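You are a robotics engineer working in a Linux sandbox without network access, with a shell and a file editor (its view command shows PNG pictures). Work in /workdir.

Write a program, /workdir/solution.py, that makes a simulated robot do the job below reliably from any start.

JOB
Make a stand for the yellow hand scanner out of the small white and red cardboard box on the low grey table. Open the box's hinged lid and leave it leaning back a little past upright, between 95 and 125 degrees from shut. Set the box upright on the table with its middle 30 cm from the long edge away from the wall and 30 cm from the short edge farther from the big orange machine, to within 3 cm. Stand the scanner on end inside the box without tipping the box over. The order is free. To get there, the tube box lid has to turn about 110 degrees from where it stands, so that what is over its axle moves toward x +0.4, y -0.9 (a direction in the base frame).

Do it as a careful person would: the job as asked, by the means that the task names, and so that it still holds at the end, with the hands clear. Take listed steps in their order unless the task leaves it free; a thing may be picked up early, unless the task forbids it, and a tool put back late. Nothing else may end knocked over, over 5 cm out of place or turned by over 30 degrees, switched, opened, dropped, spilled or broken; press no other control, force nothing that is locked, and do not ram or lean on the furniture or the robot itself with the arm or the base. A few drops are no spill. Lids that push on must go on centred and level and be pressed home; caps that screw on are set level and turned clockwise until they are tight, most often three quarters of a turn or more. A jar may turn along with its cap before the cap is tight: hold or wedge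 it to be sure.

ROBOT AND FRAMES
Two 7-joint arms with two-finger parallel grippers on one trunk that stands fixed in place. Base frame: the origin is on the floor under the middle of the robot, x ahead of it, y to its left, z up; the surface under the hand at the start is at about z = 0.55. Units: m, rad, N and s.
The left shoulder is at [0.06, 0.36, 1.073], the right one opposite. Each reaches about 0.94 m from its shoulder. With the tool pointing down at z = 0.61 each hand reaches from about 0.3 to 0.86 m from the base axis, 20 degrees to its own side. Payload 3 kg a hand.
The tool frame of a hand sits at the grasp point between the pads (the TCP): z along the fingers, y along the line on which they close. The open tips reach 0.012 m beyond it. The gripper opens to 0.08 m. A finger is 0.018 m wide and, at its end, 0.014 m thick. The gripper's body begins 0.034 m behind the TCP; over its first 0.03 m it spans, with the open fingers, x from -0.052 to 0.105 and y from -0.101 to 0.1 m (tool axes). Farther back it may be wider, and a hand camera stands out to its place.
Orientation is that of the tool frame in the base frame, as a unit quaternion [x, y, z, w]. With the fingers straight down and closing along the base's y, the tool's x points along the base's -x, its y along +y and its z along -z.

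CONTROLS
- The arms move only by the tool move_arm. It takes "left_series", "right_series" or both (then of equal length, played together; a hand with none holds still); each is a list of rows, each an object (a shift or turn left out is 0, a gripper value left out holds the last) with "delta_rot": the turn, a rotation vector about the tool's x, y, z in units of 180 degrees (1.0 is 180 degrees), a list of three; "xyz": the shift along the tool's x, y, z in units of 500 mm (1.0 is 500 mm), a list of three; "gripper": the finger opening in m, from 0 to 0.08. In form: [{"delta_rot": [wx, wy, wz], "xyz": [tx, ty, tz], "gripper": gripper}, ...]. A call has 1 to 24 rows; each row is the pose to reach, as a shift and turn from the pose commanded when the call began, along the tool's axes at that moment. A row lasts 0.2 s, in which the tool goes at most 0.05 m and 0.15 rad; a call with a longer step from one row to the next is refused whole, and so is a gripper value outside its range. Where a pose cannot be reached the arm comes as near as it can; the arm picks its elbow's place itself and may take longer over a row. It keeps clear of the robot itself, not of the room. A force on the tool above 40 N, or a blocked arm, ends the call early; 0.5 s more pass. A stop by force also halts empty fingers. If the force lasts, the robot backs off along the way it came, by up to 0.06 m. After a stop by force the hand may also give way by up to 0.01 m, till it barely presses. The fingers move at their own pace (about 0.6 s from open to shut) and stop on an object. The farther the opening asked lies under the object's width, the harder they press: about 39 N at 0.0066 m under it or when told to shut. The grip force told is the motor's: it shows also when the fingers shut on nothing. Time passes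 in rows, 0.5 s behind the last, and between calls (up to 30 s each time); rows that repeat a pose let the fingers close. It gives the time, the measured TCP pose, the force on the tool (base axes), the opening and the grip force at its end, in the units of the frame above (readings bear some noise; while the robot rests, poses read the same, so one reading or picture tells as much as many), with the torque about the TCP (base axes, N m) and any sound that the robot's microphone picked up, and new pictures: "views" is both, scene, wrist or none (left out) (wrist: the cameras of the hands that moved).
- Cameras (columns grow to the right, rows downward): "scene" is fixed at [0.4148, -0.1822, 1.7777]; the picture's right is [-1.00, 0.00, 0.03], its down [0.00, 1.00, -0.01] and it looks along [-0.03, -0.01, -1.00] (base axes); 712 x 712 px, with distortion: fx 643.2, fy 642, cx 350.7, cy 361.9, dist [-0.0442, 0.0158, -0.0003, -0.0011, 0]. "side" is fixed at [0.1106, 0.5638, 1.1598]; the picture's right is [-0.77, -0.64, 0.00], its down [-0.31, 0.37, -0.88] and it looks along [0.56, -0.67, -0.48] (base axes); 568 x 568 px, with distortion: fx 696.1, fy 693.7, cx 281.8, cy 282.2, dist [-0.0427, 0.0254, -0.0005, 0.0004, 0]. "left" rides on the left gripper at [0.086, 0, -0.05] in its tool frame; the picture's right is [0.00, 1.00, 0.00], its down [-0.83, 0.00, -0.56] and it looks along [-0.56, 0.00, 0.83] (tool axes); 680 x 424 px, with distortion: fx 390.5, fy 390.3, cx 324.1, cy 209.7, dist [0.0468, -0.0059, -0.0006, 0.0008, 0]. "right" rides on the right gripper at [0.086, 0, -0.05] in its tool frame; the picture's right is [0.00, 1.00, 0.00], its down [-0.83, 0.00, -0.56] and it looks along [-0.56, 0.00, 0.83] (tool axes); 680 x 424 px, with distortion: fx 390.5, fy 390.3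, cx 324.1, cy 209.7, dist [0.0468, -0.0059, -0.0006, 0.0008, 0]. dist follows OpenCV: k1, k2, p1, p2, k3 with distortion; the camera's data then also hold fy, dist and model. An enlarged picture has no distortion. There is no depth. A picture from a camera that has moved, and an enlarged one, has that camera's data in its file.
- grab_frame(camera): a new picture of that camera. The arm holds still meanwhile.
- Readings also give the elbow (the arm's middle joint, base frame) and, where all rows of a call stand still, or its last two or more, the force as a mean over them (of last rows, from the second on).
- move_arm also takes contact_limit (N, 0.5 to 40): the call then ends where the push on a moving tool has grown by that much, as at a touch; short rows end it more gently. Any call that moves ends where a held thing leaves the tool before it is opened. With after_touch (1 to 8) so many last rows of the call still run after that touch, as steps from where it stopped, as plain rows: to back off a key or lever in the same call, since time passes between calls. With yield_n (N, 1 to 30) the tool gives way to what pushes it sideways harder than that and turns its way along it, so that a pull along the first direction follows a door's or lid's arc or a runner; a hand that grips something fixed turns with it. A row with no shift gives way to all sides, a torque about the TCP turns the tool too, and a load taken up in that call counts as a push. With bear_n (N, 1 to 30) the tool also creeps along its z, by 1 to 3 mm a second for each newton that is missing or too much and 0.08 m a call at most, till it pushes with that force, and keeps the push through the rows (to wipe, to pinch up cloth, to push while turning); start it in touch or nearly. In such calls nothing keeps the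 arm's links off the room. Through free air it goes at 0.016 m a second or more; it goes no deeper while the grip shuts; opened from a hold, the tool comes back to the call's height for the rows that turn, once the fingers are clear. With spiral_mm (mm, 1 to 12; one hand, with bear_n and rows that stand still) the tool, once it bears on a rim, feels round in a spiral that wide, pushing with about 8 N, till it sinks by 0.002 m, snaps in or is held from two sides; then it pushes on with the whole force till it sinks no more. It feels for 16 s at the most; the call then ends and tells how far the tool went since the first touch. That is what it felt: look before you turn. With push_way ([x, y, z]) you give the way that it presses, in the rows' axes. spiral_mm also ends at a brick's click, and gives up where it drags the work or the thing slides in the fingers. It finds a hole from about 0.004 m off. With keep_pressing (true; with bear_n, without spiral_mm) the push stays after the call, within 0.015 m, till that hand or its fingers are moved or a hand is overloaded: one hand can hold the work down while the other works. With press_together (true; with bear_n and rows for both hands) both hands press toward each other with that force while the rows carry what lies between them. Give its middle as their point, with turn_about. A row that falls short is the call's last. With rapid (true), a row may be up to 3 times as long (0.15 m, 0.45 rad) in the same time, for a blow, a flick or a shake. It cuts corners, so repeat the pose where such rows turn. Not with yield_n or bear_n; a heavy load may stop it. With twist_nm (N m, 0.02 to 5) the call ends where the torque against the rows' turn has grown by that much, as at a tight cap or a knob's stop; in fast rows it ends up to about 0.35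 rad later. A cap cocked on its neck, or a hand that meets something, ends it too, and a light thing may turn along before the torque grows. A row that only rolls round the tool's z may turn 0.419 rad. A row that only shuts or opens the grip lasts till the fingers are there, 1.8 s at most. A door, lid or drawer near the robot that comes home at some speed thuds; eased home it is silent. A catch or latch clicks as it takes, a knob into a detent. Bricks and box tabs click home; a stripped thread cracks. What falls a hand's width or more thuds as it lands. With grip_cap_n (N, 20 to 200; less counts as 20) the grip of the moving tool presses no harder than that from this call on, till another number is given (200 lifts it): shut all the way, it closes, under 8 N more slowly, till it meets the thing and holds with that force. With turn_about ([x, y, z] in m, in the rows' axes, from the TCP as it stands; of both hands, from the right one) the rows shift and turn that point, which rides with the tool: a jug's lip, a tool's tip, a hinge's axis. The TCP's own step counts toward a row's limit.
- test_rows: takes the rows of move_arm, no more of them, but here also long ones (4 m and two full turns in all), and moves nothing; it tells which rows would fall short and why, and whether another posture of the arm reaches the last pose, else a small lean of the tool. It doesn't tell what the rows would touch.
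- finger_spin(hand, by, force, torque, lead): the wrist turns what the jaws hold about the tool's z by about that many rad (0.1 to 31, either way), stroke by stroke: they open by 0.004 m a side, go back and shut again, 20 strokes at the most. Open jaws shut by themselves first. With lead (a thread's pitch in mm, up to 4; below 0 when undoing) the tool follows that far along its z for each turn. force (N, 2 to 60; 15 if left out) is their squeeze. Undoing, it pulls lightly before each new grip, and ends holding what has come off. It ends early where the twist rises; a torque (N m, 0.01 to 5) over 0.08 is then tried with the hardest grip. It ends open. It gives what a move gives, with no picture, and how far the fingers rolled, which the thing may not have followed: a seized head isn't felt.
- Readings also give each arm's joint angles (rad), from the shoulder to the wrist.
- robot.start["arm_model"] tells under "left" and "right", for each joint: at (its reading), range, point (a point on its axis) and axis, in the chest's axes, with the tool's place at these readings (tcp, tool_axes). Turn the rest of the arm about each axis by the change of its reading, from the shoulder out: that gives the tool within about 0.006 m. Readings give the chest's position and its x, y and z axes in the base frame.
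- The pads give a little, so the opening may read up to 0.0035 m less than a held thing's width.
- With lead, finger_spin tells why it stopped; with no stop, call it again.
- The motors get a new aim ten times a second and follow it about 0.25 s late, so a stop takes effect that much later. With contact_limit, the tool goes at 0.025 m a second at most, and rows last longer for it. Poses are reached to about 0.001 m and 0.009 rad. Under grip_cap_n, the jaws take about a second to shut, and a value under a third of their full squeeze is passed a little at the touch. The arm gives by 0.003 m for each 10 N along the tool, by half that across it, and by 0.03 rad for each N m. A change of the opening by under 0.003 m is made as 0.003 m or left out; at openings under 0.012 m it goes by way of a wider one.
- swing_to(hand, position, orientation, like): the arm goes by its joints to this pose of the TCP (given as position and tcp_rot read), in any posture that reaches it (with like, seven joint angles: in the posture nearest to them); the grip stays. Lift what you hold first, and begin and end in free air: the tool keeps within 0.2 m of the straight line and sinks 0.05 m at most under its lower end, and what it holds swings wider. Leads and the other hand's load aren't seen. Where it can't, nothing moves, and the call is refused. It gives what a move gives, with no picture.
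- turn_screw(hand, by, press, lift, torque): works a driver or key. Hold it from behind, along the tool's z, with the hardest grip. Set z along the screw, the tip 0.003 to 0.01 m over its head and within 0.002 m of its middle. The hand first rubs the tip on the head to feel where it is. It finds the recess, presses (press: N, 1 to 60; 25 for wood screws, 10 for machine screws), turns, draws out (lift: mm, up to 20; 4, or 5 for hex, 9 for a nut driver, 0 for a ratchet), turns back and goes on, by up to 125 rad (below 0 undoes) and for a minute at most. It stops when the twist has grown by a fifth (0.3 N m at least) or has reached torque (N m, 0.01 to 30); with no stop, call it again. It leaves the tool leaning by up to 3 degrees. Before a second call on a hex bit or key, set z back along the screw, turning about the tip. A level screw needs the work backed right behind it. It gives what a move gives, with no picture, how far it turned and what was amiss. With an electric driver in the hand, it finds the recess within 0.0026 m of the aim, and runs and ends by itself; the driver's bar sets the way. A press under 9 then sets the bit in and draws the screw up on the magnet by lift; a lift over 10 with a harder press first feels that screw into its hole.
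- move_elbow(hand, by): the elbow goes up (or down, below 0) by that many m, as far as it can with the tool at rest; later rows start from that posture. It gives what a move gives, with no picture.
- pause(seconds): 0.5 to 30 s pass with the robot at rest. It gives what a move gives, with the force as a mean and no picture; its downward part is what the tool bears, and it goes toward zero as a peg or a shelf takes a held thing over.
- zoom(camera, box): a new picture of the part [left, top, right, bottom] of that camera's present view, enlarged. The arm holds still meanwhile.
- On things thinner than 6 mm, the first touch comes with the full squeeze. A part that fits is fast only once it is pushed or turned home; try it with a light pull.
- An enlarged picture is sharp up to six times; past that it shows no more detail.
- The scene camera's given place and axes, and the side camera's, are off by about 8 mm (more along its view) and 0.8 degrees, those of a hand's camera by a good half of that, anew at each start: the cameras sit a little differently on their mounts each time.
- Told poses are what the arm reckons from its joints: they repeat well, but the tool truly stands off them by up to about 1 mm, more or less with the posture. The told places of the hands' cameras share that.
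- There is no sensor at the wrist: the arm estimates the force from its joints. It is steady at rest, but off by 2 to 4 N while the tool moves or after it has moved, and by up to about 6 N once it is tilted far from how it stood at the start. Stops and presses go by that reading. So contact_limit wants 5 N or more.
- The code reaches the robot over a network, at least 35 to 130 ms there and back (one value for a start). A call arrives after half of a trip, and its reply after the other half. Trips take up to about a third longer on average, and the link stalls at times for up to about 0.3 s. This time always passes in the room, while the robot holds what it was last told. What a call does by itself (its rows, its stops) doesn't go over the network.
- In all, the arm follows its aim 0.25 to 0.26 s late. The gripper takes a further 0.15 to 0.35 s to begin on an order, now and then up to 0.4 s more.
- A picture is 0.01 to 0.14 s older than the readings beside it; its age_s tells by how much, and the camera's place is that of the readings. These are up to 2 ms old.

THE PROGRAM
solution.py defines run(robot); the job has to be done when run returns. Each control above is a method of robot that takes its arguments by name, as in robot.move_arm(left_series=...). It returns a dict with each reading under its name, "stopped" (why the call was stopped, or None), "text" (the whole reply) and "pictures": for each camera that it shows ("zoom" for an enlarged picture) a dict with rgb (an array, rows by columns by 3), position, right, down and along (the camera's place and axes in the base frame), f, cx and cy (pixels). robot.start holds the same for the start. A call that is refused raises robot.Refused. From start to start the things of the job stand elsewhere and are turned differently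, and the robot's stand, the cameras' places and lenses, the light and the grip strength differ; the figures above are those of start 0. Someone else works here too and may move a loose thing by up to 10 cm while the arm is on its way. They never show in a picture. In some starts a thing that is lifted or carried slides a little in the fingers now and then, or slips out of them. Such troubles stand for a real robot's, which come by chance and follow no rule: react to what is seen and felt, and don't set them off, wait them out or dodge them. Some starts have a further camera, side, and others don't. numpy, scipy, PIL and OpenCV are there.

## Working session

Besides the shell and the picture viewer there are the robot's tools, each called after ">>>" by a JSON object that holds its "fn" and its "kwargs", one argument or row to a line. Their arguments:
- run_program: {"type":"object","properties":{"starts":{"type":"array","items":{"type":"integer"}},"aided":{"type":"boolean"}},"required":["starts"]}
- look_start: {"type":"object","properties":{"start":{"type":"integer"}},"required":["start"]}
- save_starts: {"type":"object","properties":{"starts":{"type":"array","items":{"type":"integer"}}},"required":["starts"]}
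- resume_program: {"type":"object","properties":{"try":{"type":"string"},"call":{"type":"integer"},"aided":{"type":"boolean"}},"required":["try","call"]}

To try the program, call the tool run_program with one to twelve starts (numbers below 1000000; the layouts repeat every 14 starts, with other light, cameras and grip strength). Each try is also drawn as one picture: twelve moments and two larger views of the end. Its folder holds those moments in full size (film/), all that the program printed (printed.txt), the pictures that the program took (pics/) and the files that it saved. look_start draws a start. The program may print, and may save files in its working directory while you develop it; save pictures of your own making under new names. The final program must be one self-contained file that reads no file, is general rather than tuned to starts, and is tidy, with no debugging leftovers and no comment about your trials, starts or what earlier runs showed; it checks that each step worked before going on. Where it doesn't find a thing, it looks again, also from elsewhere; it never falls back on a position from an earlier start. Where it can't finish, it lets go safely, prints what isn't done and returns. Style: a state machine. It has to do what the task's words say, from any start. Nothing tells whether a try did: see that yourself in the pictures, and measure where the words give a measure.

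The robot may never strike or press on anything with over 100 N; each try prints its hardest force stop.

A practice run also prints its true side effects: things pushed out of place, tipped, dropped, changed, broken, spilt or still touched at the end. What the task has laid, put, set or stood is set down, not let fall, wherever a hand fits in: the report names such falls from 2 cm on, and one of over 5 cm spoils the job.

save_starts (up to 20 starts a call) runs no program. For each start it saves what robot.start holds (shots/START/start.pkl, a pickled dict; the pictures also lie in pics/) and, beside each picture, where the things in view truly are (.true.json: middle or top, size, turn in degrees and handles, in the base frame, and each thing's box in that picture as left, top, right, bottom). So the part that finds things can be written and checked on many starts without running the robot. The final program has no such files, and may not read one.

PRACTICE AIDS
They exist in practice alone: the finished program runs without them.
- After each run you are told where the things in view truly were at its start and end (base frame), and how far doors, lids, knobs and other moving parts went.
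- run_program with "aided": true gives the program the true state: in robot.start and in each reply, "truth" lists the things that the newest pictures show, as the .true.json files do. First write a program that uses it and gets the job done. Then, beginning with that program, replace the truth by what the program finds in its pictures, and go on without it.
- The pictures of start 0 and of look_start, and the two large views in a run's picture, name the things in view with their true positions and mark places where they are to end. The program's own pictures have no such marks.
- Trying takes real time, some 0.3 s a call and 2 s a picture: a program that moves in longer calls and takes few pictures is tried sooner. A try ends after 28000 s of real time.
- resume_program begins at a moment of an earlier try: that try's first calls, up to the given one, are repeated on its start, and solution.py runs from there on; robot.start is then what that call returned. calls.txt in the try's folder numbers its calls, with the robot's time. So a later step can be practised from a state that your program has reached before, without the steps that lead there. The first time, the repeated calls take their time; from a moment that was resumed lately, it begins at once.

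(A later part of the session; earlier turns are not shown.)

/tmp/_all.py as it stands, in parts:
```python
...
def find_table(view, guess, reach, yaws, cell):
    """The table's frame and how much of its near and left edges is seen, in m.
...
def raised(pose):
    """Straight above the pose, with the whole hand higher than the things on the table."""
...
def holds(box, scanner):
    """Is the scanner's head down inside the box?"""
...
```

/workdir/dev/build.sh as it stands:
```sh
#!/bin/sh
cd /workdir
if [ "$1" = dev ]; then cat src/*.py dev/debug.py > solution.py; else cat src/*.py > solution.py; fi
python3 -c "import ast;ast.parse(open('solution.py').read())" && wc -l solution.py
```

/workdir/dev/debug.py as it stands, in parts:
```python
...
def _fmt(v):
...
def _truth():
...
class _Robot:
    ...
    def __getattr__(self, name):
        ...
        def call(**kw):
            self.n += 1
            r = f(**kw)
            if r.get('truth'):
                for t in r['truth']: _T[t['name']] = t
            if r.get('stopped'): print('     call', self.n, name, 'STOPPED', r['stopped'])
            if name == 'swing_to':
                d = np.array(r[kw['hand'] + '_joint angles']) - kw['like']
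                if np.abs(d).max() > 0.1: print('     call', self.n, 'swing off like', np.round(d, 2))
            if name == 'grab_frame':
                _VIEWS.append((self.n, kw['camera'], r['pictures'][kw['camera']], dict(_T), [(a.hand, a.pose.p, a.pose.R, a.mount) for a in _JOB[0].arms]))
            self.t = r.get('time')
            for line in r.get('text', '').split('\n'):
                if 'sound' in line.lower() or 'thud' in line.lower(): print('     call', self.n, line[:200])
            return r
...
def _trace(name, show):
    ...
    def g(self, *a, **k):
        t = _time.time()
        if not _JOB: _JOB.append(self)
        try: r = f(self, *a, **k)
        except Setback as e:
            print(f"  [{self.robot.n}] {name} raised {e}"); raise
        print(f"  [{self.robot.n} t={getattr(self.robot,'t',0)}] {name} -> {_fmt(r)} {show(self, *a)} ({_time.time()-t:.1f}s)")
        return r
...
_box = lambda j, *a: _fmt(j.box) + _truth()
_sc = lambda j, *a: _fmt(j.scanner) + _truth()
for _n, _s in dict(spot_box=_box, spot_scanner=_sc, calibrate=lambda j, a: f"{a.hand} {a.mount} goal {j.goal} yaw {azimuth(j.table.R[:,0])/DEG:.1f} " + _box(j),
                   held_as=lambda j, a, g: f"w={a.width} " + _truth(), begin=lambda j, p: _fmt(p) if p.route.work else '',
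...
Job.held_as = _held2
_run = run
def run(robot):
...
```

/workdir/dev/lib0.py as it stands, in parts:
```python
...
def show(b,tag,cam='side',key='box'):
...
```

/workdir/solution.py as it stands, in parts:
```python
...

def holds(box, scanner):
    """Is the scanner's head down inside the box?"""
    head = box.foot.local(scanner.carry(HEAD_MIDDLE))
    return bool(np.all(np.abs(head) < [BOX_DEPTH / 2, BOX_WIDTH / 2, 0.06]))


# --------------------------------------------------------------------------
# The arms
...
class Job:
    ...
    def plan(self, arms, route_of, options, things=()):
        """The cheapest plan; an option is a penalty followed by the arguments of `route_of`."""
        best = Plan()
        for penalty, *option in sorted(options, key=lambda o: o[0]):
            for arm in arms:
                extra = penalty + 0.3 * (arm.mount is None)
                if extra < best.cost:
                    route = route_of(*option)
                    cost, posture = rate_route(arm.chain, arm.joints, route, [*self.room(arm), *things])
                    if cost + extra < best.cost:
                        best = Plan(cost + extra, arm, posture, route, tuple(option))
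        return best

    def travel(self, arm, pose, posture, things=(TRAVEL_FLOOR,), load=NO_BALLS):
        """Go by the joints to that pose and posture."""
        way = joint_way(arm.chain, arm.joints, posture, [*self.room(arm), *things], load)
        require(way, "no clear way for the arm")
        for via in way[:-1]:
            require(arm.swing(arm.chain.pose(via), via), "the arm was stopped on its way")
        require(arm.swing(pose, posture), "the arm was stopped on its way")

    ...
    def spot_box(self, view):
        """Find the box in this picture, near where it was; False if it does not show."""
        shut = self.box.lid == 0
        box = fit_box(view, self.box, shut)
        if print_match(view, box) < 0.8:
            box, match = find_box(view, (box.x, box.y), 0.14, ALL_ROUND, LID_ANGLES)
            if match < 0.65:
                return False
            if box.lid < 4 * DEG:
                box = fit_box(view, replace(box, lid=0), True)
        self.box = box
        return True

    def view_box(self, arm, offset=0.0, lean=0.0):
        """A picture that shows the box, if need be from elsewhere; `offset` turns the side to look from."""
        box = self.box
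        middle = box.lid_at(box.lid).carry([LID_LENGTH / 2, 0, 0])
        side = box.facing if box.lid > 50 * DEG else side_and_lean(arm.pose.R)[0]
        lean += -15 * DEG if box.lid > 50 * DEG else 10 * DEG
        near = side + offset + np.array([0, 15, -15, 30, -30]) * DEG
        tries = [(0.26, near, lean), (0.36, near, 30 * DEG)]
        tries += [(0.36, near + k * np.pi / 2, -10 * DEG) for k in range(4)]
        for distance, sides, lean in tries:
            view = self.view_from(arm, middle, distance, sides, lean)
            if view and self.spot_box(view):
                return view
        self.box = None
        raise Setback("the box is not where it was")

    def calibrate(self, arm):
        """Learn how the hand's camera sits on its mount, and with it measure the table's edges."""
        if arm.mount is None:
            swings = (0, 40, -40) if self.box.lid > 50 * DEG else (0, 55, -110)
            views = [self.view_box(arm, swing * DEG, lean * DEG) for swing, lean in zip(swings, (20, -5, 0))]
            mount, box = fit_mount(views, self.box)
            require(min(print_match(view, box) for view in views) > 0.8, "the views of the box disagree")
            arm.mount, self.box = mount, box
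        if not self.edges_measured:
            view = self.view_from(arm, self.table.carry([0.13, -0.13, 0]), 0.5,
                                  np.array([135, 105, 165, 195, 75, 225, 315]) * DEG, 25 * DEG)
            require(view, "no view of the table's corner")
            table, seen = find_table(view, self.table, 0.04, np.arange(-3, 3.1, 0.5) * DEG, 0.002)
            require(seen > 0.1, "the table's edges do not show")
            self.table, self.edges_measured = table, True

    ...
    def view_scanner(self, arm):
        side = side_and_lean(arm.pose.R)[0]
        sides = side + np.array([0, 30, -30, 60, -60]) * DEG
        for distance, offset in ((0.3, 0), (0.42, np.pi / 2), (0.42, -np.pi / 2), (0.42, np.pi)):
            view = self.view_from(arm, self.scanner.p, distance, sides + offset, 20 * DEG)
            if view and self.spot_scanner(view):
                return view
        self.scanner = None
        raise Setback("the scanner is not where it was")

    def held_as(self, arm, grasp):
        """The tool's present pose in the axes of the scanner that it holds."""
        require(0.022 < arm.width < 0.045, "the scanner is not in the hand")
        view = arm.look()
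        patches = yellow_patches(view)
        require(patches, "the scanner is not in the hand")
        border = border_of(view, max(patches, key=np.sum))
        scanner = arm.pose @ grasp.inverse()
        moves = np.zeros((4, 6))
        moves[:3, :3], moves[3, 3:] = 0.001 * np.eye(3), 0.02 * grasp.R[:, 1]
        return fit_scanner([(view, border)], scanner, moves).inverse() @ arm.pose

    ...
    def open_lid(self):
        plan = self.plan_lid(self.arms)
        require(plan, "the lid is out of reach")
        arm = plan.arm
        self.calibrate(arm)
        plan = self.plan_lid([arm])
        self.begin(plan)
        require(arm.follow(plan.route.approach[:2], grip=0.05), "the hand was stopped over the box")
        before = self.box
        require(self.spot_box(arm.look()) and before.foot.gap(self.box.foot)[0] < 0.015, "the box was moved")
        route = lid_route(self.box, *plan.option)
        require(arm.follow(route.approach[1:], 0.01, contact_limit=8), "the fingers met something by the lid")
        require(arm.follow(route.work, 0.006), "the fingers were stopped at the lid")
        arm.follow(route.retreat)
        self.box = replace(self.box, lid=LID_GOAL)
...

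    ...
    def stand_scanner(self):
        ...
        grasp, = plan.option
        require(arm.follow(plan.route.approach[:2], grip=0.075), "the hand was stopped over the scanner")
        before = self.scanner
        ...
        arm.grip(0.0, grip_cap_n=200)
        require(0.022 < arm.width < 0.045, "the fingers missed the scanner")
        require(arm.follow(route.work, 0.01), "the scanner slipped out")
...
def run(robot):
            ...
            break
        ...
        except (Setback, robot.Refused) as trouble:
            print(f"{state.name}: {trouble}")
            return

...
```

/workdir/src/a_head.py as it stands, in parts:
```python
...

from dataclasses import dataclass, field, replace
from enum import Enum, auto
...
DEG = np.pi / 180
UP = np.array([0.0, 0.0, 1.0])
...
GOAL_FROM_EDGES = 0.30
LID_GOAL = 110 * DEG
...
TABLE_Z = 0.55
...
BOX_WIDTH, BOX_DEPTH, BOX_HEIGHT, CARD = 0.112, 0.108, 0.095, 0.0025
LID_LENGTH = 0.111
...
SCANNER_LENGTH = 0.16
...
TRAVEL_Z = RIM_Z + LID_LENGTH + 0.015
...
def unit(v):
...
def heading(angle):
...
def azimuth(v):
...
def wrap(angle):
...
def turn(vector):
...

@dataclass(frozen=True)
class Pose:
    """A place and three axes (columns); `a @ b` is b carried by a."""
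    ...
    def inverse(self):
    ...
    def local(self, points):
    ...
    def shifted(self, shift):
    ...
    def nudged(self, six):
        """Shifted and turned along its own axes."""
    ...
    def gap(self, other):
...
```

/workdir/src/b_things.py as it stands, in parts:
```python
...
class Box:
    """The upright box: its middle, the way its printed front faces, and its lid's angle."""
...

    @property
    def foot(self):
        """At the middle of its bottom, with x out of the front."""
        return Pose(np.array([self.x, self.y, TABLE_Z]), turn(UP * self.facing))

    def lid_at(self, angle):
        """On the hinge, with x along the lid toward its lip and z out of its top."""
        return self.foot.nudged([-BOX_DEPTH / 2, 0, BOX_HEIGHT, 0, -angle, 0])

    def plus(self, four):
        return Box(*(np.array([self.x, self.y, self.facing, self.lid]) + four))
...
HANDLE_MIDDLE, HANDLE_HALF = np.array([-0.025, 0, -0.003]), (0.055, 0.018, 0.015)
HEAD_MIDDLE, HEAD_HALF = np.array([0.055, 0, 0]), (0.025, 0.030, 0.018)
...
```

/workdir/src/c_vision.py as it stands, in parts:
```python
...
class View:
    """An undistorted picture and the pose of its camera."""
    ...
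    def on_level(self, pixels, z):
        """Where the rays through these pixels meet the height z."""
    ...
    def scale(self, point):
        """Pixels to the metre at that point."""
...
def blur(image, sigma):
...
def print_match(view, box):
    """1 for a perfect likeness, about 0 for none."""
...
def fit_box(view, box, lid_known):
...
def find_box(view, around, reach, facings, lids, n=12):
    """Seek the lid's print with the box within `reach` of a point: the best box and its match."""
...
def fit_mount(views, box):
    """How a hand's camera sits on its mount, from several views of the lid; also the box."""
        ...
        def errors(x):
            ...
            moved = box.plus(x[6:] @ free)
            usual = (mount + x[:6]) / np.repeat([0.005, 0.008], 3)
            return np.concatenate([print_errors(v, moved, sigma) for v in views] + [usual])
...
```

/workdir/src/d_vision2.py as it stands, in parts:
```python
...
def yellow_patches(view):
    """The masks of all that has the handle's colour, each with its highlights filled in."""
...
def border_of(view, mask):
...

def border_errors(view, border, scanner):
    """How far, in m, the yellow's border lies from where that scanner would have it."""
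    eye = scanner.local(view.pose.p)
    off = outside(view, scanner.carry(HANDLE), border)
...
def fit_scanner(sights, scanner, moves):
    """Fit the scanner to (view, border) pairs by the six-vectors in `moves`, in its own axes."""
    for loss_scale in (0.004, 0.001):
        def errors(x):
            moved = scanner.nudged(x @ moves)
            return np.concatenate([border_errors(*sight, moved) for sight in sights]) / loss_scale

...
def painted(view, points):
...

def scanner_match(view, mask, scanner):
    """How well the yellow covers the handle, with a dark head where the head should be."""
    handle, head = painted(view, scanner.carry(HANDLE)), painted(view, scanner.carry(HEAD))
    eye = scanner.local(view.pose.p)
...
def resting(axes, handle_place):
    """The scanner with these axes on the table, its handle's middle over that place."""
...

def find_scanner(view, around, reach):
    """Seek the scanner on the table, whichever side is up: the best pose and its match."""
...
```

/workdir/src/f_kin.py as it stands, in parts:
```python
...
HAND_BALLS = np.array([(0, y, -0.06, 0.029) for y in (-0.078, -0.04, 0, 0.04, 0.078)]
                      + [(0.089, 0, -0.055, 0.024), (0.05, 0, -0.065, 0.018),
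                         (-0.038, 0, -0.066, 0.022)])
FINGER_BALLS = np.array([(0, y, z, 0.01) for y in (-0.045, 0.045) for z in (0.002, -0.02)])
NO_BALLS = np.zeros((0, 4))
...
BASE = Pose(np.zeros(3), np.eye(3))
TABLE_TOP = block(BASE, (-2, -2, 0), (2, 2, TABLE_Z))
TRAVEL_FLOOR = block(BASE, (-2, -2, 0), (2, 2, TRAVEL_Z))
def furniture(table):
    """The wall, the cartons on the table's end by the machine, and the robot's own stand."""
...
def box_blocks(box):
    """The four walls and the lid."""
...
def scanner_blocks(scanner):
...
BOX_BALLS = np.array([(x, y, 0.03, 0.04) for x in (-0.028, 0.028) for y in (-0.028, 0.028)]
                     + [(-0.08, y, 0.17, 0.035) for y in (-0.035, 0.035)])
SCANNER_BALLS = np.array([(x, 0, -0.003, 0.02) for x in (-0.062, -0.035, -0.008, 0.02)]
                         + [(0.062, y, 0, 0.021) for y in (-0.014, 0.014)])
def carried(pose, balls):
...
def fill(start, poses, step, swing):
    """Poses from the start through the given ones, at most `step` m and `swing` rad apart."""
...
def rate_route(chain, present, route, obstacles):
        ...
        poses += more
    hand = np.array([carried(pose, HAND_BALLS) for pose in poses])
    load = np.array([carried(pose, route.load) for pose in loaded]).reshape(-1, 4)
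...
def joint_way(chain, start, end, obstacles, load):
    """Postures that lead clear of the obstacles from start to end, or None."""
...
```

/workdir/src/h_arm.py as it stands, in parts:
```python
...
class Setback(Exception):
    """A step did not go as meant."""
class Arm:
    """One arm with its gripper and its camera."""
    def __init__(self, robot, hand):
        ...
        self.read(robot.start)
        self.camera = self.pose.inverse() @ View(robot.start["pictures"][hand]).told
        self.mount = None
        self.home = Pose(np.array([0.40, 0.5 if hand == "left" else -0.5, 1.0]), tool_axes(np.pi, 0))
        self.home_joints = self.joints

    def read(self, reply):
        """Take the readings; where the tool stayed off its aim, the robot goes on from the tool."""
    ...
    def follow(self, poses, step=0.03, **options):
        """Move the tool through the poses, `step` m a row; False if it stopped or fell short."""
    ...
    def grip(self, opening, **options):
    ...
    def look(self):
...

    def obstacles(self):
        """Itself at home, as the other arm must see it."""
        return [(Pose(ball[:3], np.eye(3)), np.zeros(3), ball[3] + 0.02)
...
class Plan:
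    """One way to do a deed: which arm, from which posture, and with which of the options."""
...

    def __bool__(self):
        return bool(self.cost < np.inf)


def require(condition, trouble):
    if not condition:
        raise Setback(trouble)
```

```bash
cd /workdir && cat > src/g_routes.py <<'E'
# --------------------------------------------------------------------------
# Routes
# --------------------------------------------------------------------------

# The fingertip's distance from the hinge over the lid's angle: it begins at the lip and slides in.
LID_ARC = (np.array([-5, 0, 10, 55, 90]) * DEG, (0.107, 0.107, 0.1075, 0.106, 0.095))

# Where the fingers can pinch a wall, in the box's axes, and on which side the camera then is.
PINCHES = [((0.012, BOX_WIDTH / 2 - CARD / 2), 0), ((0.012, CARD / 2 - BOX_WIDTH / 2), 0),
           ((BOX_DEPTH / 2 - CARD / 2, 0), np.pi / 2), ((BOX_DEPTH / 2 - CARD / 2, 0), -np.pi / 2)]


def tool_axes(side, lean):
    """Fingers down with the camera on that side, then their tips leaning toward it."""
    return turn(UP * side) @ np.diag([1.0, -1.0, -1.0]) @ turn([0, lean, 0])


def camera_side(axes):
    return azimuth(np.cross(UP, axes[:, 1]))


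def looking(camera, target, distance, side, lean, aside=0.0):
    """The tool's pose in which its camera looks at the target, or that far beside it."""
    axes = tool_axes(side, lean)
    place = target - axes @ (distance * camera.R[:, 2] + camera.p + [0, aside, 0])
    return raised(Pose(place, axes))


def lid_route(box, tilt, camera_in_front):
    """The fingertips get under the lid's lip, or behind a lid too far open, and swing it."""
    opening = box.lid < LID_GOAL
    axes = (tool_axes(box.facing, -tilt) if camera_in_front
            else tool_axes(box.facing + np.pi, tilt))
    tip = axes @ [0.009 if opening != camera_in_front else -0.009, 0, 0.005]

    def at(angle, radius):
        return Pose(box.lid_at(angle).carry([radius, 0, 0]) - tip, axes)

    if box.lid < 10 * DEG:
        first = -5 * DEG
        beside = at(first, BOX_DEPTH + 0.02)
        approach = [beside.shifted(UP * 0.06), beside]
    else:
        first = box.lid + (-14 if opening else 14) * DEG
        approach = [at(first, LID_LENGTH + 0.06), at(first, LID_LENGTH + 0.02)]
    angles = np.linspace(first, LID_GOAL, int(abs(LID_GOAL - first) / (5 * DEG)) + 2)
    return Route([raised(approach[0]), *approach], [at(a, np.interp(a, *LID_ARC)) for a in angles],
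                 heading(box.facing) * (0.025 if opening else -0.025))


def box_route(box, place, spin, pinch, lift):
    """Pinch a wall from above, carry the box low over the table to the place and turn it."""
    grasp = Pose(np.array([*pinch[0], BOX_HEIGHT - 0.012]), tool_axes(pinch[1], 0))
    change = np.array([place[0] - box.x, place[1] - box.y, spin, 0])
    low = [box.plus(change * share).foot @ grasp for share in np.linspace(0, 1, 13)]
    return Route([raised(low[0]), low[0].shifted(UP * 0.035), low[0]],
                 [pose.shifted(UP * lift) for pose in low] + low[-1:],
                 np.zeros(3), carried(grasp.inverse(), BOX_BALLS))


def scanner_grasp(roll, tilt):
    """The tool in the scanner's axes: on the handle's end, leaning toward the head."""
    return (Pose(HANDLE_MIDDLE * [0, 0, 1], turn([roll, 0, 0]))
            @ Pose(np.array([0.025 - SCANNER_LENGTH / 2, 0, 0.002]), tool_axes(0, tilt)))


def pick_route(scanner, box, grasp):
    """Come onto the handle's end and lift the scanner off the table, or out of the box."""
    pick = scanner @ grasp
    hover = pick.shifted(0.02 * UP - 0.035 * pick.R[:, 2])
    lifted = pick.shifted(UP * (BOX_HEIGHT + 0.035 if holds(box, scanner) else 0.04))
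    return Route([raised(hover), hover, pick], [lifted], None, carried(grasp.inverse(), SCANNER_BALLS))


def placed(grasp, place, side, pitch):
    """The held scanner at the place, lying (pitch 0) or on its head, the camera on that side."""
    axes = tool_axes(side, np.arcsin(grasp.R[0, 2]) - pitch) @ grasp.R.T
    return resting(axes, place).shifted(UP * (place[2] - TABLE_Z))


def stand_route(box, grasp, forward, side):
    """Bring the scanner over the rim from the box's front and lower it onto its head."""
    side += box.facing
    down = placed(grasp, box.foot.carry([forward, 0, CARD]), side, np.pi / 2) @ grasp
    over = down.shifted(UP * (BOX_HEIGHT + 0.02))
    return Route([over.shifted(heading(side) * 0.07)], [over, down],
                 -0.05 * down.R[:, 2], carried(grasp.inverse(), SCANNER_BALLS))


def lay_route(grasp, place, side):
    """Lay the scanner on the table from above."""
    down = placed(grasp, place, side, 0.0) @ grasp
    load = carried(grasp.inverse(), SCANNER_BALLS)
    return Route([raised(down, load)], [down], -0.03 * down.R[:, 2], load)


E
python3 - <<'E'
s=open('/workdir/src/f_kin.py').read()
a=s.index("@dataclass\nclass Route"); b=s.index("    hand = np.array([carried(pose, HAND_BALLS)")
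s=s[:a]+'''def raised(pose, load=NO_BALLS):
    """Straight above the pose, with the hand and its load higher than the things on the table."""
    balls = carried(pose, np.vstack([HAND_BALLS, FINGER_BALLS, load]))
    return pose.shifted(UP * max(TRAVEL_Z + 0.02 - (balls[:, 2] - balls[:, 3]).min(), 0))


def retreat(pose, away):
    """The way out from the pose: first by the shift `away`, then up."""
    return [pose.shifted(away), raised(pose.shifted(away))]


@dataclass
class Route:
    """The tool's poses for one deed, and the shift that frees the hand after it.

    `load` covers what the hand holds during the work, in the tool's axes.
    """

    approach: list
    work: list = field(default_factory=list)
    away: np.ndarray = None
    load: np.ndarray = field(default_factory=NO_BALLS.copy)


def rate_route(chain, present, route, obstacles):
    """The cost of the best posture to begin the route in, and that posture; infinite if none does."""
    poses = route.approach[:1] + fill(route.approach[0], route.approach[1:], 0.03, 0.15)
    loaded = fill(poses[-1], route.work, 0.015, 0.15)
    poses += loaded
    if route.away is not None:
        poses += fill(poses[-1], retreat(poses[-1], route.away), 0.03, 0.15)
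'''+s[b:]
open('/workdir/src/f_kin.py','w').write(s)

s=open('/workdir/src/b_things.py').read()
s+='''def holds(box, scanner):
    """Is one of the scanner's ends down inside the box?"""
    ends = box.foot.local(scanner.carry([HEAD_MIDDLE, -HEAD_MIDDLE]))
    return bool(np.all(np.abs(ends) < [BOX_DEPTH / 2, BOX_WIDTH / 2, 0.07], axis=1).any())


'''
s=s.replace('''    def plus(self, four):''','''    @property
    def corners(self):
        walls = product((-BOX_DEPTH / 2, BOX_DEPTH / 2), (-BOX_WIDTH / 2, BOX_WIDTH / 2), (0, BOX_HEIGHT))
        lip = [(LID_LENGTH, y, 0) for y in (-BOX_WIDTH / 2, BOX_WIDTH / 2)]
        return np.vstack([self.foot.carry(list(walls)), self.lid_at(self.lid).carry(lip)])

    def plus(self, four):''')
open('/workdir/src/b_things.py','w').write(s)

s=open('/workdir/src/c_vision.py').read()
s=s.replace("usual = (mount + x[:6]) / np.repeat([0.005, 0.008], 3)","usual = (mount + x[:6]) / np.repeat([0.004, 0.003], 3)")
open('/workdir/src/c_vision.py','w').write(s)

s=open('/workdir/src/d_vision2.py').read()
a=s.index("def find_scanner")
s=s[:a]+'''def scanner_sight(view, place, reach):
    """The view, mask and border of the likeliest handle within reach of the place, or None."""
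    sights = []
    for mask in yellow_patches(view):
        pixels = np.argwhere(mask)[:, ::-1]
        off = np.linalg.norm(view.on_level(pixels.mean(0), place[2]) - place)
        area = len(pixels) / view.scale(place) ** 2
        border = border_of(view, mask)
        if off < reach and 0.0006 < area < 0.009 and len(border) > 30:
            sights.append((area, Sight(view, mask, border)))
    return [sight for _, sight in sorted(sights, key=lambda pair: -pair[0])]


def resting_guesses(sight):
    """The scanner under that patch: lying on any side either way round, or on its head."""
    pixels = np.argwhere(sight.mask)[:, ::-1]
    spots = sight.view.on_level(pixels, TABLE_Z + 0.02)
    along = azimuth(np.linalg.eigh(np.cov(spots[:, :2].T))[1][:, 1])
    high = sight.view.on_level(pixels.mean(0), TABLE_Z + 0.105)
    return ([resting(turn(UP * (along + end)) @ turn([roll * DEG, 0, 0]), spots.mean(0))
             for roll in (0, 90, 180, 270) for end in (0, np.pi)]
            + [resting(turn(UP * yaw * DEG) @ turn([0, 90 * DEG, 0]), high) for yaw in range(0, 360, 45)])


def best_scanner(sights, guesses, moves_of):
    """The best of the guesses once each is fitted to the sights, and its match."""
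    fits = [fit_scanner(sights, guess, moves_of(guess)) for guess in guesses]
    matches = [np.mean([scanner_match(sight, fit) for sight in sights]) for fit in fits]
    best = np.argmax([match + 0.02 * (fit.R[2, 2] > 0.9) for fit, match in zip(fits, matches)])
    return fits[best], matches[best]


def find_scanner(view, place, reach):
    """Seek the scanner at rest on the table near the place: its pose, match and sight."""
    found = [(*best_scanner([sight], resting_guesses(sight), table_moves), sight)
             for sight in scanner_sights(view, place, reach)]
    return max(found, key=lambda one: one[1], default=(None, 0.0, None))


def likeness(earlier, later, points, balls):
    """How alike two pictures from one place show what lies round the points, 1 at the most.

    What the balls hide is left out; None if that is nearly all.
    """
    region = cv2.dilate(painted(later, points).astype(np.uint8), np.ones((9, 9)))
    whole = region.sum()
    for ball in balls:
        if later.pose.local(ball[:3])[2] > 0.1:
            cv2.circle(region, later.pixels(ball[:3]).round().astype(int).tolist(),
                       round(1.2 * ball[3] * later.scale(ball[:3])), 0, -1)
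    if region.sum() <= 0.2 * whole:
        return None
    details = [(np.log(blur(view.rgb, 1.2) + 12) - np.log(blur(view.rgb, 4) + 12))[region > 0].ravel()
               for view in (earlier, later)]
    return unit(details[0]) @ unit(details[1])


'''
s=s.replace('''def scanner_sight(view, place, reach):
    """The view, mask and border of the likeliest handle within reach of the place, or None."""''','''def scanner_sights(view, place, reach):
    """The yellow patches of about the handle's size within reach of the place, largest first."""''')
s=s.replace('''def border_errors(view, border, scanner):
    """How far, in m, the yellow's border lies from where that scanner would have it."""
''','''Sight = namedtuple("Sight", "view mask border")


def border_errors(sight, scanner):
    """How far, in m, the yellow's border lies from where that scanner would have it."""
    view, _, border = sight
''')
s=s.replace('''    """Fit the scanner to (view, border) pairs by the six-vectors in `moves`, in its own axes."""''','''    """Fit the scanner to the sights by the six-vectors in `moves`, in its own axes."""''')
s=s.replace("border_errors(*sight, moved)","border_errors(sight, moved)")
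s=s.replace('''def scanner_match(view, mask, scanner):
    """How well the yellow covers the handle, with a dark head where the head should be."""
''','''def scanner_match(sight, scanner):
    """How well the yellow covers the handle, with a dark head where the head should be."""
    view, mask, _ = sight
''')
s=s.replace('''def scanner_sights(''','''def free_moves(_):
    return np.diag([0.001] * 3 + [0.02] * 3)


def scanner_sights(''')
open('/workdir/src/d_vision2.py','w').write(s)

s=open('/workdir/src/a_head.py').read()
s=s.replace("from dataclasses","from collections import namedtuple\nfrom dataclasses")
open('/workdir/src/a_head.py','w').write(s)

s=open('/workdir/src/h_arm.py').read()
s=s.replace('''        self.home = Pose(np.array([0.40, 0.5 if hand == "left" else -0.5, 1.0]), tool_axes(np.pi, 0))
''','''        self.outward = 1 if hand == "left" else -1
        self.home = Pose(np.array([0.40, 0.5 * self.outward, 1.0]),
                         tool_axes(108 * DEG * self.outward, -10 * DEG))
''')
s=s.replace('''    def obstacles(self):
''','''    def balls(self, load=NO_BALLS):
        return self.chain.balls(self.joints[None], np.vstack([HAND_BALLS, FINGER_BALLS, load]))[0]

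    def has_scanner(self):
        return 0.022 < self.width < 0.045

    def obstacles(self):
''')
open('/workdir/src/h_arm.py','w').write(s)
E
cat > src/i_job.py <<'E'
# --------------------------------------------------------------------------
# The job
# --------------------------------------------------------------------------

class State(Enum):
    SURVEY = auto()
    INSPECT = auto()
    CHOOSE = auto()
    OPEN_LID = auto()
    MOVE_BOX = auto()
    PICK_SCANNER = auto()
    STAND_SCANNER = auto()
    LAY_SCANNER_ASIDE = auto()
    RECOVER = auto()
    END = auto()


ALL_ROUND = np.arange(0, 360, 10) * DEG
LID_ANGLES = np.array([0, 15, 30, 45, 60, 75, 90, 100, 110, 120, 135, 150]) * DEG
NEARBY = np.array([0, 15, -15, 30, -30]) * DEG


class Job:
    """What is known of the room, and one method for each state; each returns the next state."""

    def __init__(self, robot):
        self.robot = robot
        self.arms = [Arm(robot, "left"), Arm(robot, "right")]
        self.arm = None
        self.table = self.box = self.scanner = None
        self.edges_measured = False
        self.watched = None
        self.plan = None
        self.after_pick = None
        self.grasp = None
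        self.away = None

    @property
    def goal(self):
        return self.table.carry([GOAL_FROM_EDGES, -GOAL_FROM_EDGES, 0])

    def other(self, arm):
        return self.arms[arm is self.arms[0]]

    # ---- Getting about

    def room(self, arm):
        return furniture(self.table) + self.other(arm).obstacles()

    def best_plan(self, arms, route_of, options, things=()):
        """The cheapest plan; an option is a penalty followed by the arguments of `route_of`."""
        best = Plan()
        for (penalty, *option), arm in product(sorted(options, key=lambda o: o[0]), arms):
            penalty += 0.3 * (arm is not self.arm)
            if penalty < best.cost:
                route = route_of(*option)
                cost, posture = rate_route(arm.chain, arm.joints, route, [*self.room(arm), *things])
                best = min(best, Plan(cost + penalty, arm, posture, route, option))
        return best

    def travel(self, pose, posture, things=(TRAVEL_FLOOR,), load=NO_BALLS):
        """Take the working arm by its joints to that pose and posture."""
        arm = self.arm
        way = joint_way(arm.chain, arm.joints, posture, [*self.room(arm), *things], load)
        require(way, "there is no clear way for the arm")
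        for via in way[:-1]:
            require(arm.swing(arm.chain.pose(via), via), "the arm was stopped on its way")
        require(arm.swing(pose, posture), "the arm was stopped on its way")

    def begin(self, plan, **how):
        self.travel(plan.route.approach[0], plan.posture, **how)

    def withdraw(self):
        """Bring the hand from its work up to where it can travel."""
        away = np.zeros(3) if self.away is None else self.away
        self.away = None
        self.arm.follow(retreat(self.arm.aim, away), 0.02)

    def send_home(self):
        if self.arm and self.arm.pose.gap(self.arm.home)[0] > 0.01:
            self.travel(self.arm.home, self.arm.home_joints)

    # ---- Looking

    def view_from(self, target, distance, sides, lean, aside=0.0):
        """A picture of the target from the first of the sides that suits the arm, or None."""
        def route_of(side):
            return Route([looking(self.arm.camera, target, distance, side, lean, aside)])

        plan = self.best_plan([self.arm], route_of, [(0.05 * k, s) for k, s in enumerate(sides)])
        if not plan:
            return None
        self.begin(plan)
        return self.arm.look()

    def spot_box(self, view):
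        """Find the box in this picture, near where it was; False if it does not show."""
        box = fit_box(view, self.box, self.box.lid == 0)
        if print_match(view, box) < 0.8:
            box, match = find_box(view, (box.x, box.y), 0.14, ALL_ROUND, LID_ANGLES)
            if match < 0.65:
                return False
        self.box = box if box.lid > 4 * DEG else fit_box(view, replace(box, lid=0), True)
        return True

    def view_box(self, swing=0.0, lean=0.0, aside=0.0):
        """A picture that shows the lid, from the usual place changed by so much or from elsewhere."""
        middle = self.box.lid_at(self.box.lid).carry([LID_LENGTH / 2, 0, 0])
        side, usual = (self.box.facing, -15 * DEG) if self.box.lid > 50 * DEG else (np.pi, 10 * DEG)
        sides = side + swing + NEARBY
        tries = [(0.26, sides, usual + lean, aside), (0.36, sides, 30 * DEG)]
        tries += [(0.36, sides + k * np.pi / 2, -10 * DEG) for k in (0, 1, 3, 2)]
        for viewpoint in tries:
            view = self.view_from(middle, *viewpoint)
            if view and self.spot_box(view):
                return view
        self.box = None
        raise Setback("the box is not where it was")

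    def calibrate(self):
        """Learn how the working hand's camera sits on its mount."""
        views = [self.view_box(swing * DEG, lean * DEG, aside)
                 for swing, lean, aside in ((45, -5, 0.05), (0, 20, 0.0), (-45, 0, -0.05))]
        mount, box = fit_mount(views, self.box)
        require(min(print_match(view, box) for view in views) > 0.8, "the views of the box disagree")
        self.arm.mount, self.box = mount, box

    def measure_edges(self):
        """Find the two edges that the goal is measured from, from over the table's corner."""
        for inward in (0.13, 0.08, 0.18):
            view = self.view_from(self.table.carry([inward, -inward, 0]), 0.5,
                                  np.array([180, 135, 225, 90, 270]) * DEG, 25 * DEG)
            if view:
                table, seen = find_table(view, self.table, 0.04, np.arange(-3, 3.1, 0.5) * DEG, 0.002)
                if seen > 0.1:
                    self.table, self.edges_measured = table, True
                    return
        raise Setback("the table's edges do not show")

    def view_scanner(self):
        """Find the scanner near where it was; two views tell how it is tilted if it does not lie."""
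        inside = holds(self.box, self.scanner)
        place = self.scanner.carry(HANDLE_MIDDLE)
        swings = (50, -50, 0, 100, -100) if inside else (0, 70, -70, 140, -140)
        sights = []
        for k, swing in enumerate(swings):
            view = self.view_from(place, 0.3 if k < 2 else 0.42,
                                  (self.box.facing if inside else np.pi) + swing * DEG + NEARBY,
                                  0.0 if inside else 20 * DEG)
            if view is None:
                continue
            scanner, match, sight = find_scanner(view, place, 0.3)
            if match < 0.4:
                continue
            sights.append(sight)
            if match < 0.93 or abs(scanner.R[2, 0]) > 0.5:
                if len(sights) < 2:
                    place = scanner.carry(HANDLE_MIDDLE)
                    continue
                scanner, match = best_scanner(sights[-2:], resting_guesses(sight), free_moves)
            if match > 0.75:
                self.scanner = scanner
                return
        self.scanner = None
        raise Setback("the scanner is not where it was")

    def check_box_stayed(self, load=NO_BALLS):
        """The idle hand's camera tells whether the box has been moved since it was last looked at."""
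        earlier, balls = self.watched
        alike = likeness(earlier, self.other(self.arm).look(), self.box.corners,
                         np.vstack([balls, self.arm.balls(load)]))
        require(alike is None or alike > 0.6, "the box has been moved")

    def check_grasp(self):
        """See how the scanner sits between the fingers by now."""
        arm = self.arm
        require(arm.has_scanner(), "the scanner is not in the hand")
        view = arm.look()
        mask = max(yellow_patches(view), key=np.sum, default=None)
        require(mask is not None, "the scanner does not show in the hand")
        moves = np.zeros((4, 6))
        moves[:3, :3], moves[3, 3:] = 0.001 * np.eye(3), 0.02 * self.grasp.R[:, 1]
        guesses = [arm.pose.nudged([slide, 0, 0, 0, -sag * DEG, 0]) @ self.grasp.inverse()
                   for sag in (0, 15, 35) for slide in (0, 0.012)]
        scanner, match = best_scanner([Sight(view, mask, border_of(view, mask))], guesses, lambda _: moves)
        require(match > 0.7, "the scanner sits oddly in the hand")
        self.scanner, self.grasp = scanner, scanner.inverse() @ arm.pose

    # ---- Planning

    def plan_lid(self):
        lean = 1 if self.box.lid < LID_GOAL else -1
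        options = [(0.02 * abs(tilt - 22) + 0.1 * in_front, lean * tilt * DEG, in_front)
                   for tilt in (10, 16, 22, 30) for in_front in (False, True)]
        return self.best_plan(self.arms, partial(lid_route, self.box), options, scanner_blocks(self.scanner))

    def plan_carry(self, place, facing):
        spin = wrap(facing - self.box.facing)
        options = [(0.1 * abs(way) + 10 * lift, place, way, pinch, lift)
                   for way in (spin, spin - 2 * np.pi * np.sign(spin))
                   for pinch in PINCHES for lift in (0.01, 0.055)]
        return self.best_plan(self.arms, partial(box_route, self.box), options, scanner_blocks(self.scanner))

    def plan_stand(self, arm, box, grasp):
        options = [(5 * forward + 0.5 * abs(side), forward, side)
                   for forward in (0, 0.01, 0.018, 0.023) for side in NEARBY]
        return self.best_plan([arm], partial(stand_route, box, grasp), options, box_blocks(box))

    def plan_lay(self, arm, grasp):
        """A free spot for the scanner, well away from the box and from the box's goal."""
        spots = [self.table.carry([x, -y, 0]) for x in (0.1, 0.2, 0.3, 0.4) for y in (0.08, 0.15, 0.25, 0.35)]
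        options = [(0.003 * abs(side - 190) + 3 * max(0.3 - np.linalg.norm(spot - self.box.foot.p), 0),
                    spot, side * DEG) for spot in spots for side in (190, 140, 240, 90)
                   if min(np.linalg.norm(spot - p) for p in (self.goal, self.box.foot.p)) > 0.21]
        return self.best_plan([arm], partial(lay_route, grasp), options, box_blocks(self.box))

    def plan_pick(self, arms, box, then):
        """The best way to pick the scanner up, given the plan `then(arm, grasp)` that follows it."""
        best = Plan()
        rolls = [roll for roll in np.arange(4) * np.pi / 2
                 if (self.scanner @ scanner_grasp(roll, 0)).R[2, 2] < 0.5]
        for tilt, arm, roll in product((32, 45, 22, 15, 8), arms, rolls):
            grasp = scanner_grasp(roll, tilt * DEG)
            pick = self.best_plan([arm], partial(pick_route, self.scanner, box),
                                  [(0.01 * abs(tilt - 35), grasp)], box_blocks(box))
            if pick < best:
                best = min(best, replace(pick, cost=pick.cost + then(arm, grasp).cost))
        return best

    def plan_pick_to_stand(self, arms, box):
        return self.plan_pick(arms, box, lambda arm, grasp: self.plan_stand(arm, box, grasp))

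    def plan_box_to_goal(self, scanner_counts):
        """The carry that leaves the box facing the side from which a hand can bring the scanner."""
        best = Plan()
        for helper, angle in product(self.arms, (120, 140, 100)):
            facing = azimuth(self.goal - helper.chain.points[0]) + angle * DEG * helper.outward
            then = 0.0
            if scanner_counts:
                then = self.plan_pick_to_stand([helper], Box(*self.goal[:2], facing, LID_GOAL)).cost
            if then < best.cost:
                carry = self.plan_carry(self.goal, facing)
                best = min(best, replace(carry, cost=carry.cost + then))
        return best

    def plan_box_aside(self):
        """A carry that makes room round the scanner."""
        away = azimuth(self.box.foot.p - self.scanner.p)
        places = [self.box.foot.p + 0.13 * heading(away + swing * DEG) for swing in (0, 40, -40, 80, -80)]
        return min((self.plan_carry(place, self.box.facing) for place in places
                    if np.all(np.abs(self.table.local(place)[:2] - [0.3, -0.3]) < 0.22)), default=Plan())

    # ---- What is still to do

    def undone(self):
        """The parts of the job that the last look did not show as done."""
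        if self.box is None or self.scanner is None:
            return ["lid", "box", "scanner"]
        stands = holds(self.box, self.scanner) and abs(self.scanner.R[2, 0]) > np.cos(12 * DEG)
        lid_margin, box_margin = (2 * DEG, 0.005) if stands else (6 * DEG, 0.015)
        done = {"lid": abs(self.box.lid - LID_GOAL) < 15 * DEG - lid_margin,
                "box": np.linalg.norm(self.box.foot.p - self.goal) < 0.03 - box_margin,
                "scanner": stands}
        return [part for part in done if not done[part]]

    def ways_on(self, part):
        """Plans toward that part of the job with their states, the most direct first."""
        if part == "lid":
            yield State.OPEN_LID, self.plan_lid()
        elif part == "box":
            yield State.MOVE_BOX, self.plan_box_to_goal(True)
        else:
            yield State.STAND_SCANNER, self.plan_pick_to_stand(self.arms, self.box)
        if part != "lid" or holds(self.box, self.scanner):
            yield State.LAY_SCANNER_ASIDE, self.plan_pick(self.arms, self.box, self.plan_lay)
        if part != "lid":
            yield State.MOVE_BOX, self.plan_box_aside()

    # ---- States

    def survey(self):
        """With the arms out of the way, find the table, the box and the scanner roughly."""
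        if self.table is None:
            for arm in self.arms:
                require(arm.follow([arm.home], 0.045, grip=0.08), "the arm was stopped on its way")
                arm.home_joints = arm.joints
        self.send_home()
        for camera in ("scene", "left", "right", "side"):
            if camera not in self.robot.start["pictures"]:
                continue
            view = View(self.robot.grab_frame(camera=camera)["pictures"][camera])
            if self.table is None:
                table, seen = find_table(view, AHEAD, 0.2, np.arange(-12, 13, 1.5) * DEG, 0.004)
                if seen < 0.07:
                    continue
                self.table = table
            for lids in ([0], LID_ANGLES[4::2]):
                if self.box is None:
                    box, match = find_box(view, self.goal, 0.36, ALL_ROUND, lids)
                    self.box = box if match > 0.7 else None
            if self.scanner is None:
                scanner, match, _ = find_scanner(view, self.goal + 0.02 * UP, 0.5)
                self.scanner = scanner if match > 0.82 else None
            if self.box and self.scanner:
                return State.INSPECT if self.arm else State.CHOOSE
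        raise Setback("the box or the scanner does not show")

    def inspect(self):
        """Look closely at the scanner and the box with the working hand's camera."""
        if self.box is None or self.scanner is None:
            return State.SURVEY
        if self.arm.mount is None:
            self.calibrate()
        if not self.edges_measured:
            self.measure_edges()
        self.view_scanner()
        self.view_box()
        self.watched = self.other(self.arm).look(), self.arm.balls()
        return State.CHOOSE

    def choose(self):
        """Plan the next deed; an arm that takes over looks for itself first."""
        undone = self.undone()
        if not undone:
            return State.END
        state, self.plan = next(((s, p) for s, p in self.ways_on(undone[0]) if p), (None, None))
        require(self.plan, f"neither arm can get at the {undone[0]}")
        if self.plan.arm is not self.arm:
            self.send_home()
            self.arm = self.plan.arm
            return State.INSPECT
        if state in (State.STAND_SCANNER, State.LAY_SCANNER_ASIDE):
            self.after_pick = state
            return State.PICK_SCANNER
        return state

    def open_lid(self):
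        arm, route, planned = self.arm, self.plan.route, self.box
        self.begin(self.plan)
        require(arm.follow(route.approach[1:2], 0.02, grip=0.05), "the hand was stopped over the box")
        if self.box.lid == 0:
            self.spot_box(arm.look())
            require(planned.foot.gap(self.box.foot)[0] < 0.007, "the box has been moved")
            route = lid_route(self.box, *self.plan.option)
        require(arm.follow(route.approach[2:], 0.01, contact_limit=8), "the fingers met the box too soon")
        self.check_box_stayed()
        self.away = route.away
        require(arm.follow(route.work, 0.006), "the fingers were stopped at the lid")
        self.box = replace(self.box, lid=LID_GOAL)
        self.withdraw()
        return State.INSPECT

    def move_box(self):
        arm, route = self.arm, self.plan.route
        self.begin(self.plan)
        arm.grip(0.04)
        for pose in route.approach[1:]:
            self.check_box_stayed()
            require(arm.follow([pose], 0.01, contact_limit=8), "the hand met the box too soon")
        arm.grip(0.0, grip_cap_n=25)
        in_hand = arm.pose.inverse() @ self.box.foot
        arm.follow(route.work[:-1], 0.012)
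        arm.follow([arm.aim.shifted(UP * (route.work[-1].p - arm.aim.p))], 0.005, contact_limit=6)
        foot = arm.pose @ in_hand
        self.box = Box(*foot.p[:2], azimuth(foot.R[:, 0]), self.box.lid)
        arm.grip(0.03)
        self.withdraw()
        return State.INSPECT

    def pick_scanner(self):
        arm, route, (grasp,) = self.arm, self.plan.route, self.plan.option
        self.begin(self.plan)
        require(arm.follow(route.approach[1:2], 0.02, grip=0.075), "the hand was stopped over the scanner")
        sights = scanner_sights(arm.look(), self.scanner.carry(HANDLE_MIDDLE), 0.06)
        require(sights, "the scanner has been moved")
        scanner, match = best_scanner(sights[:1], [self.scanner], table_moves)
        require(match > 0.7 and self.scanner.gap(scanner)[0] < 0.007, "the scanner has been moved")
        route = pick_route(scanner, self.box, grasp)
        self.away = route.approach[1].p - route.approach[2].p
        require(arm.follow(route.approach[1:], 0.01, contact_limit=8), "the fingers met the scanner too soon")
        arm.grip(0.0, grip_cap_n=200)
        require(arm.has_scanner(), "the fingers missed the scanner")
        self.grasp = grasp
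        require(arm.follow(route.work, 0.01), "the scanner did not come up")
        self.away = None
        self.check_grasp()
        return self.after_pick

    def stand_scanner(self):
        arm = self.arm
        plan = self.plan_stand(arm, self.box, self.grasp)
        require(plan, "there is no way into the box")
        self.check_box_stayed(plan.route.load)
        self.begin(plan, things=[TABLE_TOP, *box_blocks(self.box)], load=plan.route.load)
        self.check_box_stayed(plan.route.load)
        for _ in range(2):
            self.check_grasp()
            route = stand_route(self.box, self.grasp, *plan.option)
            require(arm.follow(route.work[:1], 0.015), "the hand was stopped over the box")
        require(arm.follow([route.work[1].shifted(UP * 0.03)], 0.01, contact_limit=8),
                "the scanner met the box's rim")
        self.set_down(route)
        return State.INSPECT

    def lay_scanner_aside(self):
        arm = self.arm
        plan = self.plan_lay(arm, self.grasp)
        require(plan, "there is no free spot for the scanner")
        arm.follow([raised(arm.aim, plan.route.load)], 0.02)
        self.begin(plan, load=plan.route.load)
        self.check_grasp()
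        route = lay_route(self.grasp, *plan.option)
        arm.follow([route.approach[0], route.work[0].shifted(UP * 0.05)], 0.02)
        self.set_down(route)
        return State.INSPECT

    def set_down(self, route):
        """Lower the scanner till it is felt to bear on what is under it, then let go."""
        arm = self.arm
        require(arm.has_scanner(), "the scanner is not in the hand")
        arm.follow([route.work[-1].shifted(-UP * 0.012)], 0.003, contact_limit=6)
        self.scanner, self.grasp = arm.pose @ self.grasp.inverse(), None
        arm.grip(0.07)
        self.away = route.away
        self.withdraw()

    def recover(self):
        """After a setback: keep hold of the scanner if it is there, else get the hand clear."""
        arm = self.arm
        if arm is None:
            return State.SURVEY
        if self.grasp is not None:
            if arm.has_scanner():
                return State.LAY_SCANNER_ASIDE
            under = arm.pose @ self.grasp.inverse()
            self.scanner, self.grasp = resting(under.R, under.p), None
        if arm.width < 0.045:
            arm.grip(0.05)
        self.withdraw()
        return State.INSPECT


def run(robot):
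    job = Job(robot)
    state, setbacks = State.SURVEY, 0
    for _ in range(70):
        try:
            state = getattr(job, state.name.lower())()
        except (Setback, robot.Refused) as trouble:
            print(f"{state.name}: {trouble}")
            state, setbacks = State.RECOVER, setbacks + 1
        if state is State.END or setbacks > 5:
            break
    job.send_home()
    print("Not done:", job.undone())
E
python3 - <<'E'
s=open('/workdir/src/h_arm.py').read()
s=s.replace('''    def __bool__(self):
        return bool(self.cost < np.inf)
''','''    def __bool__(self):
        return bool(self.cost < np.inf)

    def __lt__(self, other):
        return self.cost < other.cost
''')
open('/workdir/src/h_arm.py','w').write(s)
s=open('/workdir/src/f_kin.py').read()
s=s.replace("TABLE_TOP = block","AHEAD = Pose(np.array([0.3, 0.2, TABLE_Z]), np.eye(3))\nTABLE_TOP = block")
open('/workdir/src/f_kin.py','w').write(s)
s=open('/workdir/dev/debug.py').read()
a=s.index("for _n, _s in dict("); b=s.index("_run = run")
s=s[:a]+'''def _g(j):
    return 'none' if j.grasp is None else f"grasp p={j.grasp.p} tilt={np.arcsin(j.grasp.R[0,2])/DEG:.1f} w={j.arm.width} " + _fmt(j.scanner) + _truth()
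_SHOW = dict(spot_box=_box, view_scanner=_sc, calibrate=lambda j: f"{j.arm.hand} {j.arm.mount} " + _box(j),
             measure_edges=lambda j: f"goal {j.goal} yaw {azimuth(j.table.R[:,0])/DEG:.1f}", check_grasp=_g,
             choose=lambda j: _fmt(j.plan), set_down=lambda j, r: _fmt(j.scanner),
             survey=lambda j: _fmt(j.table) + _fmt(j.box) + _fmt(j.scanner))
for _s in State:
    if hasattr(Job, _s.name.lower()): _SHOW.setdefault(_s.name.lower(), lambda j: '')
for _n, _s in _SHOW.items(): _trace(_n, _s)
def _spy(name, show):
    f = globals()[name]
    def g(*a, **k):
        r = f(*a, **k); print('      ', name, show(r, *a)); return r
    globals()[name] = g
_spy('likeness', lambda r, *a: _fmt(r if r is None else float(r)))
_spy('best_scanner', lambda r, s, g, m: f"{len(s)} views, {len(g)} guesses: {r[1]:.3f} {_fmt(r[0])}")
_spy('fit_mount', lambda r, v, b: [round(float(print_match(x, r[1])), 2) for x in v])
_spy('find_table', lambda r, *a: f"seen {r[1]:.2f}")
_spy('find_box', lambda r, *a: f"{_fmt(r[0])} {r[1]:.2f}")
'''+s[b:]
s=s.replace("self.t = r.get('time')","self.t = r.get('time') or self.__dict__.get('t')")
s=s.replace("getattr(self.robot,'t',0)","self.robot.__dict__.get('t')")
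s=s.replace("if np.abs(d).max() > 0.1","if np.abs(d).max() > 0.3")
open('/workdir/dev/debug.py','w').write(s)
E
dev/build.sh dev
```

```text
1488 solution.py
```

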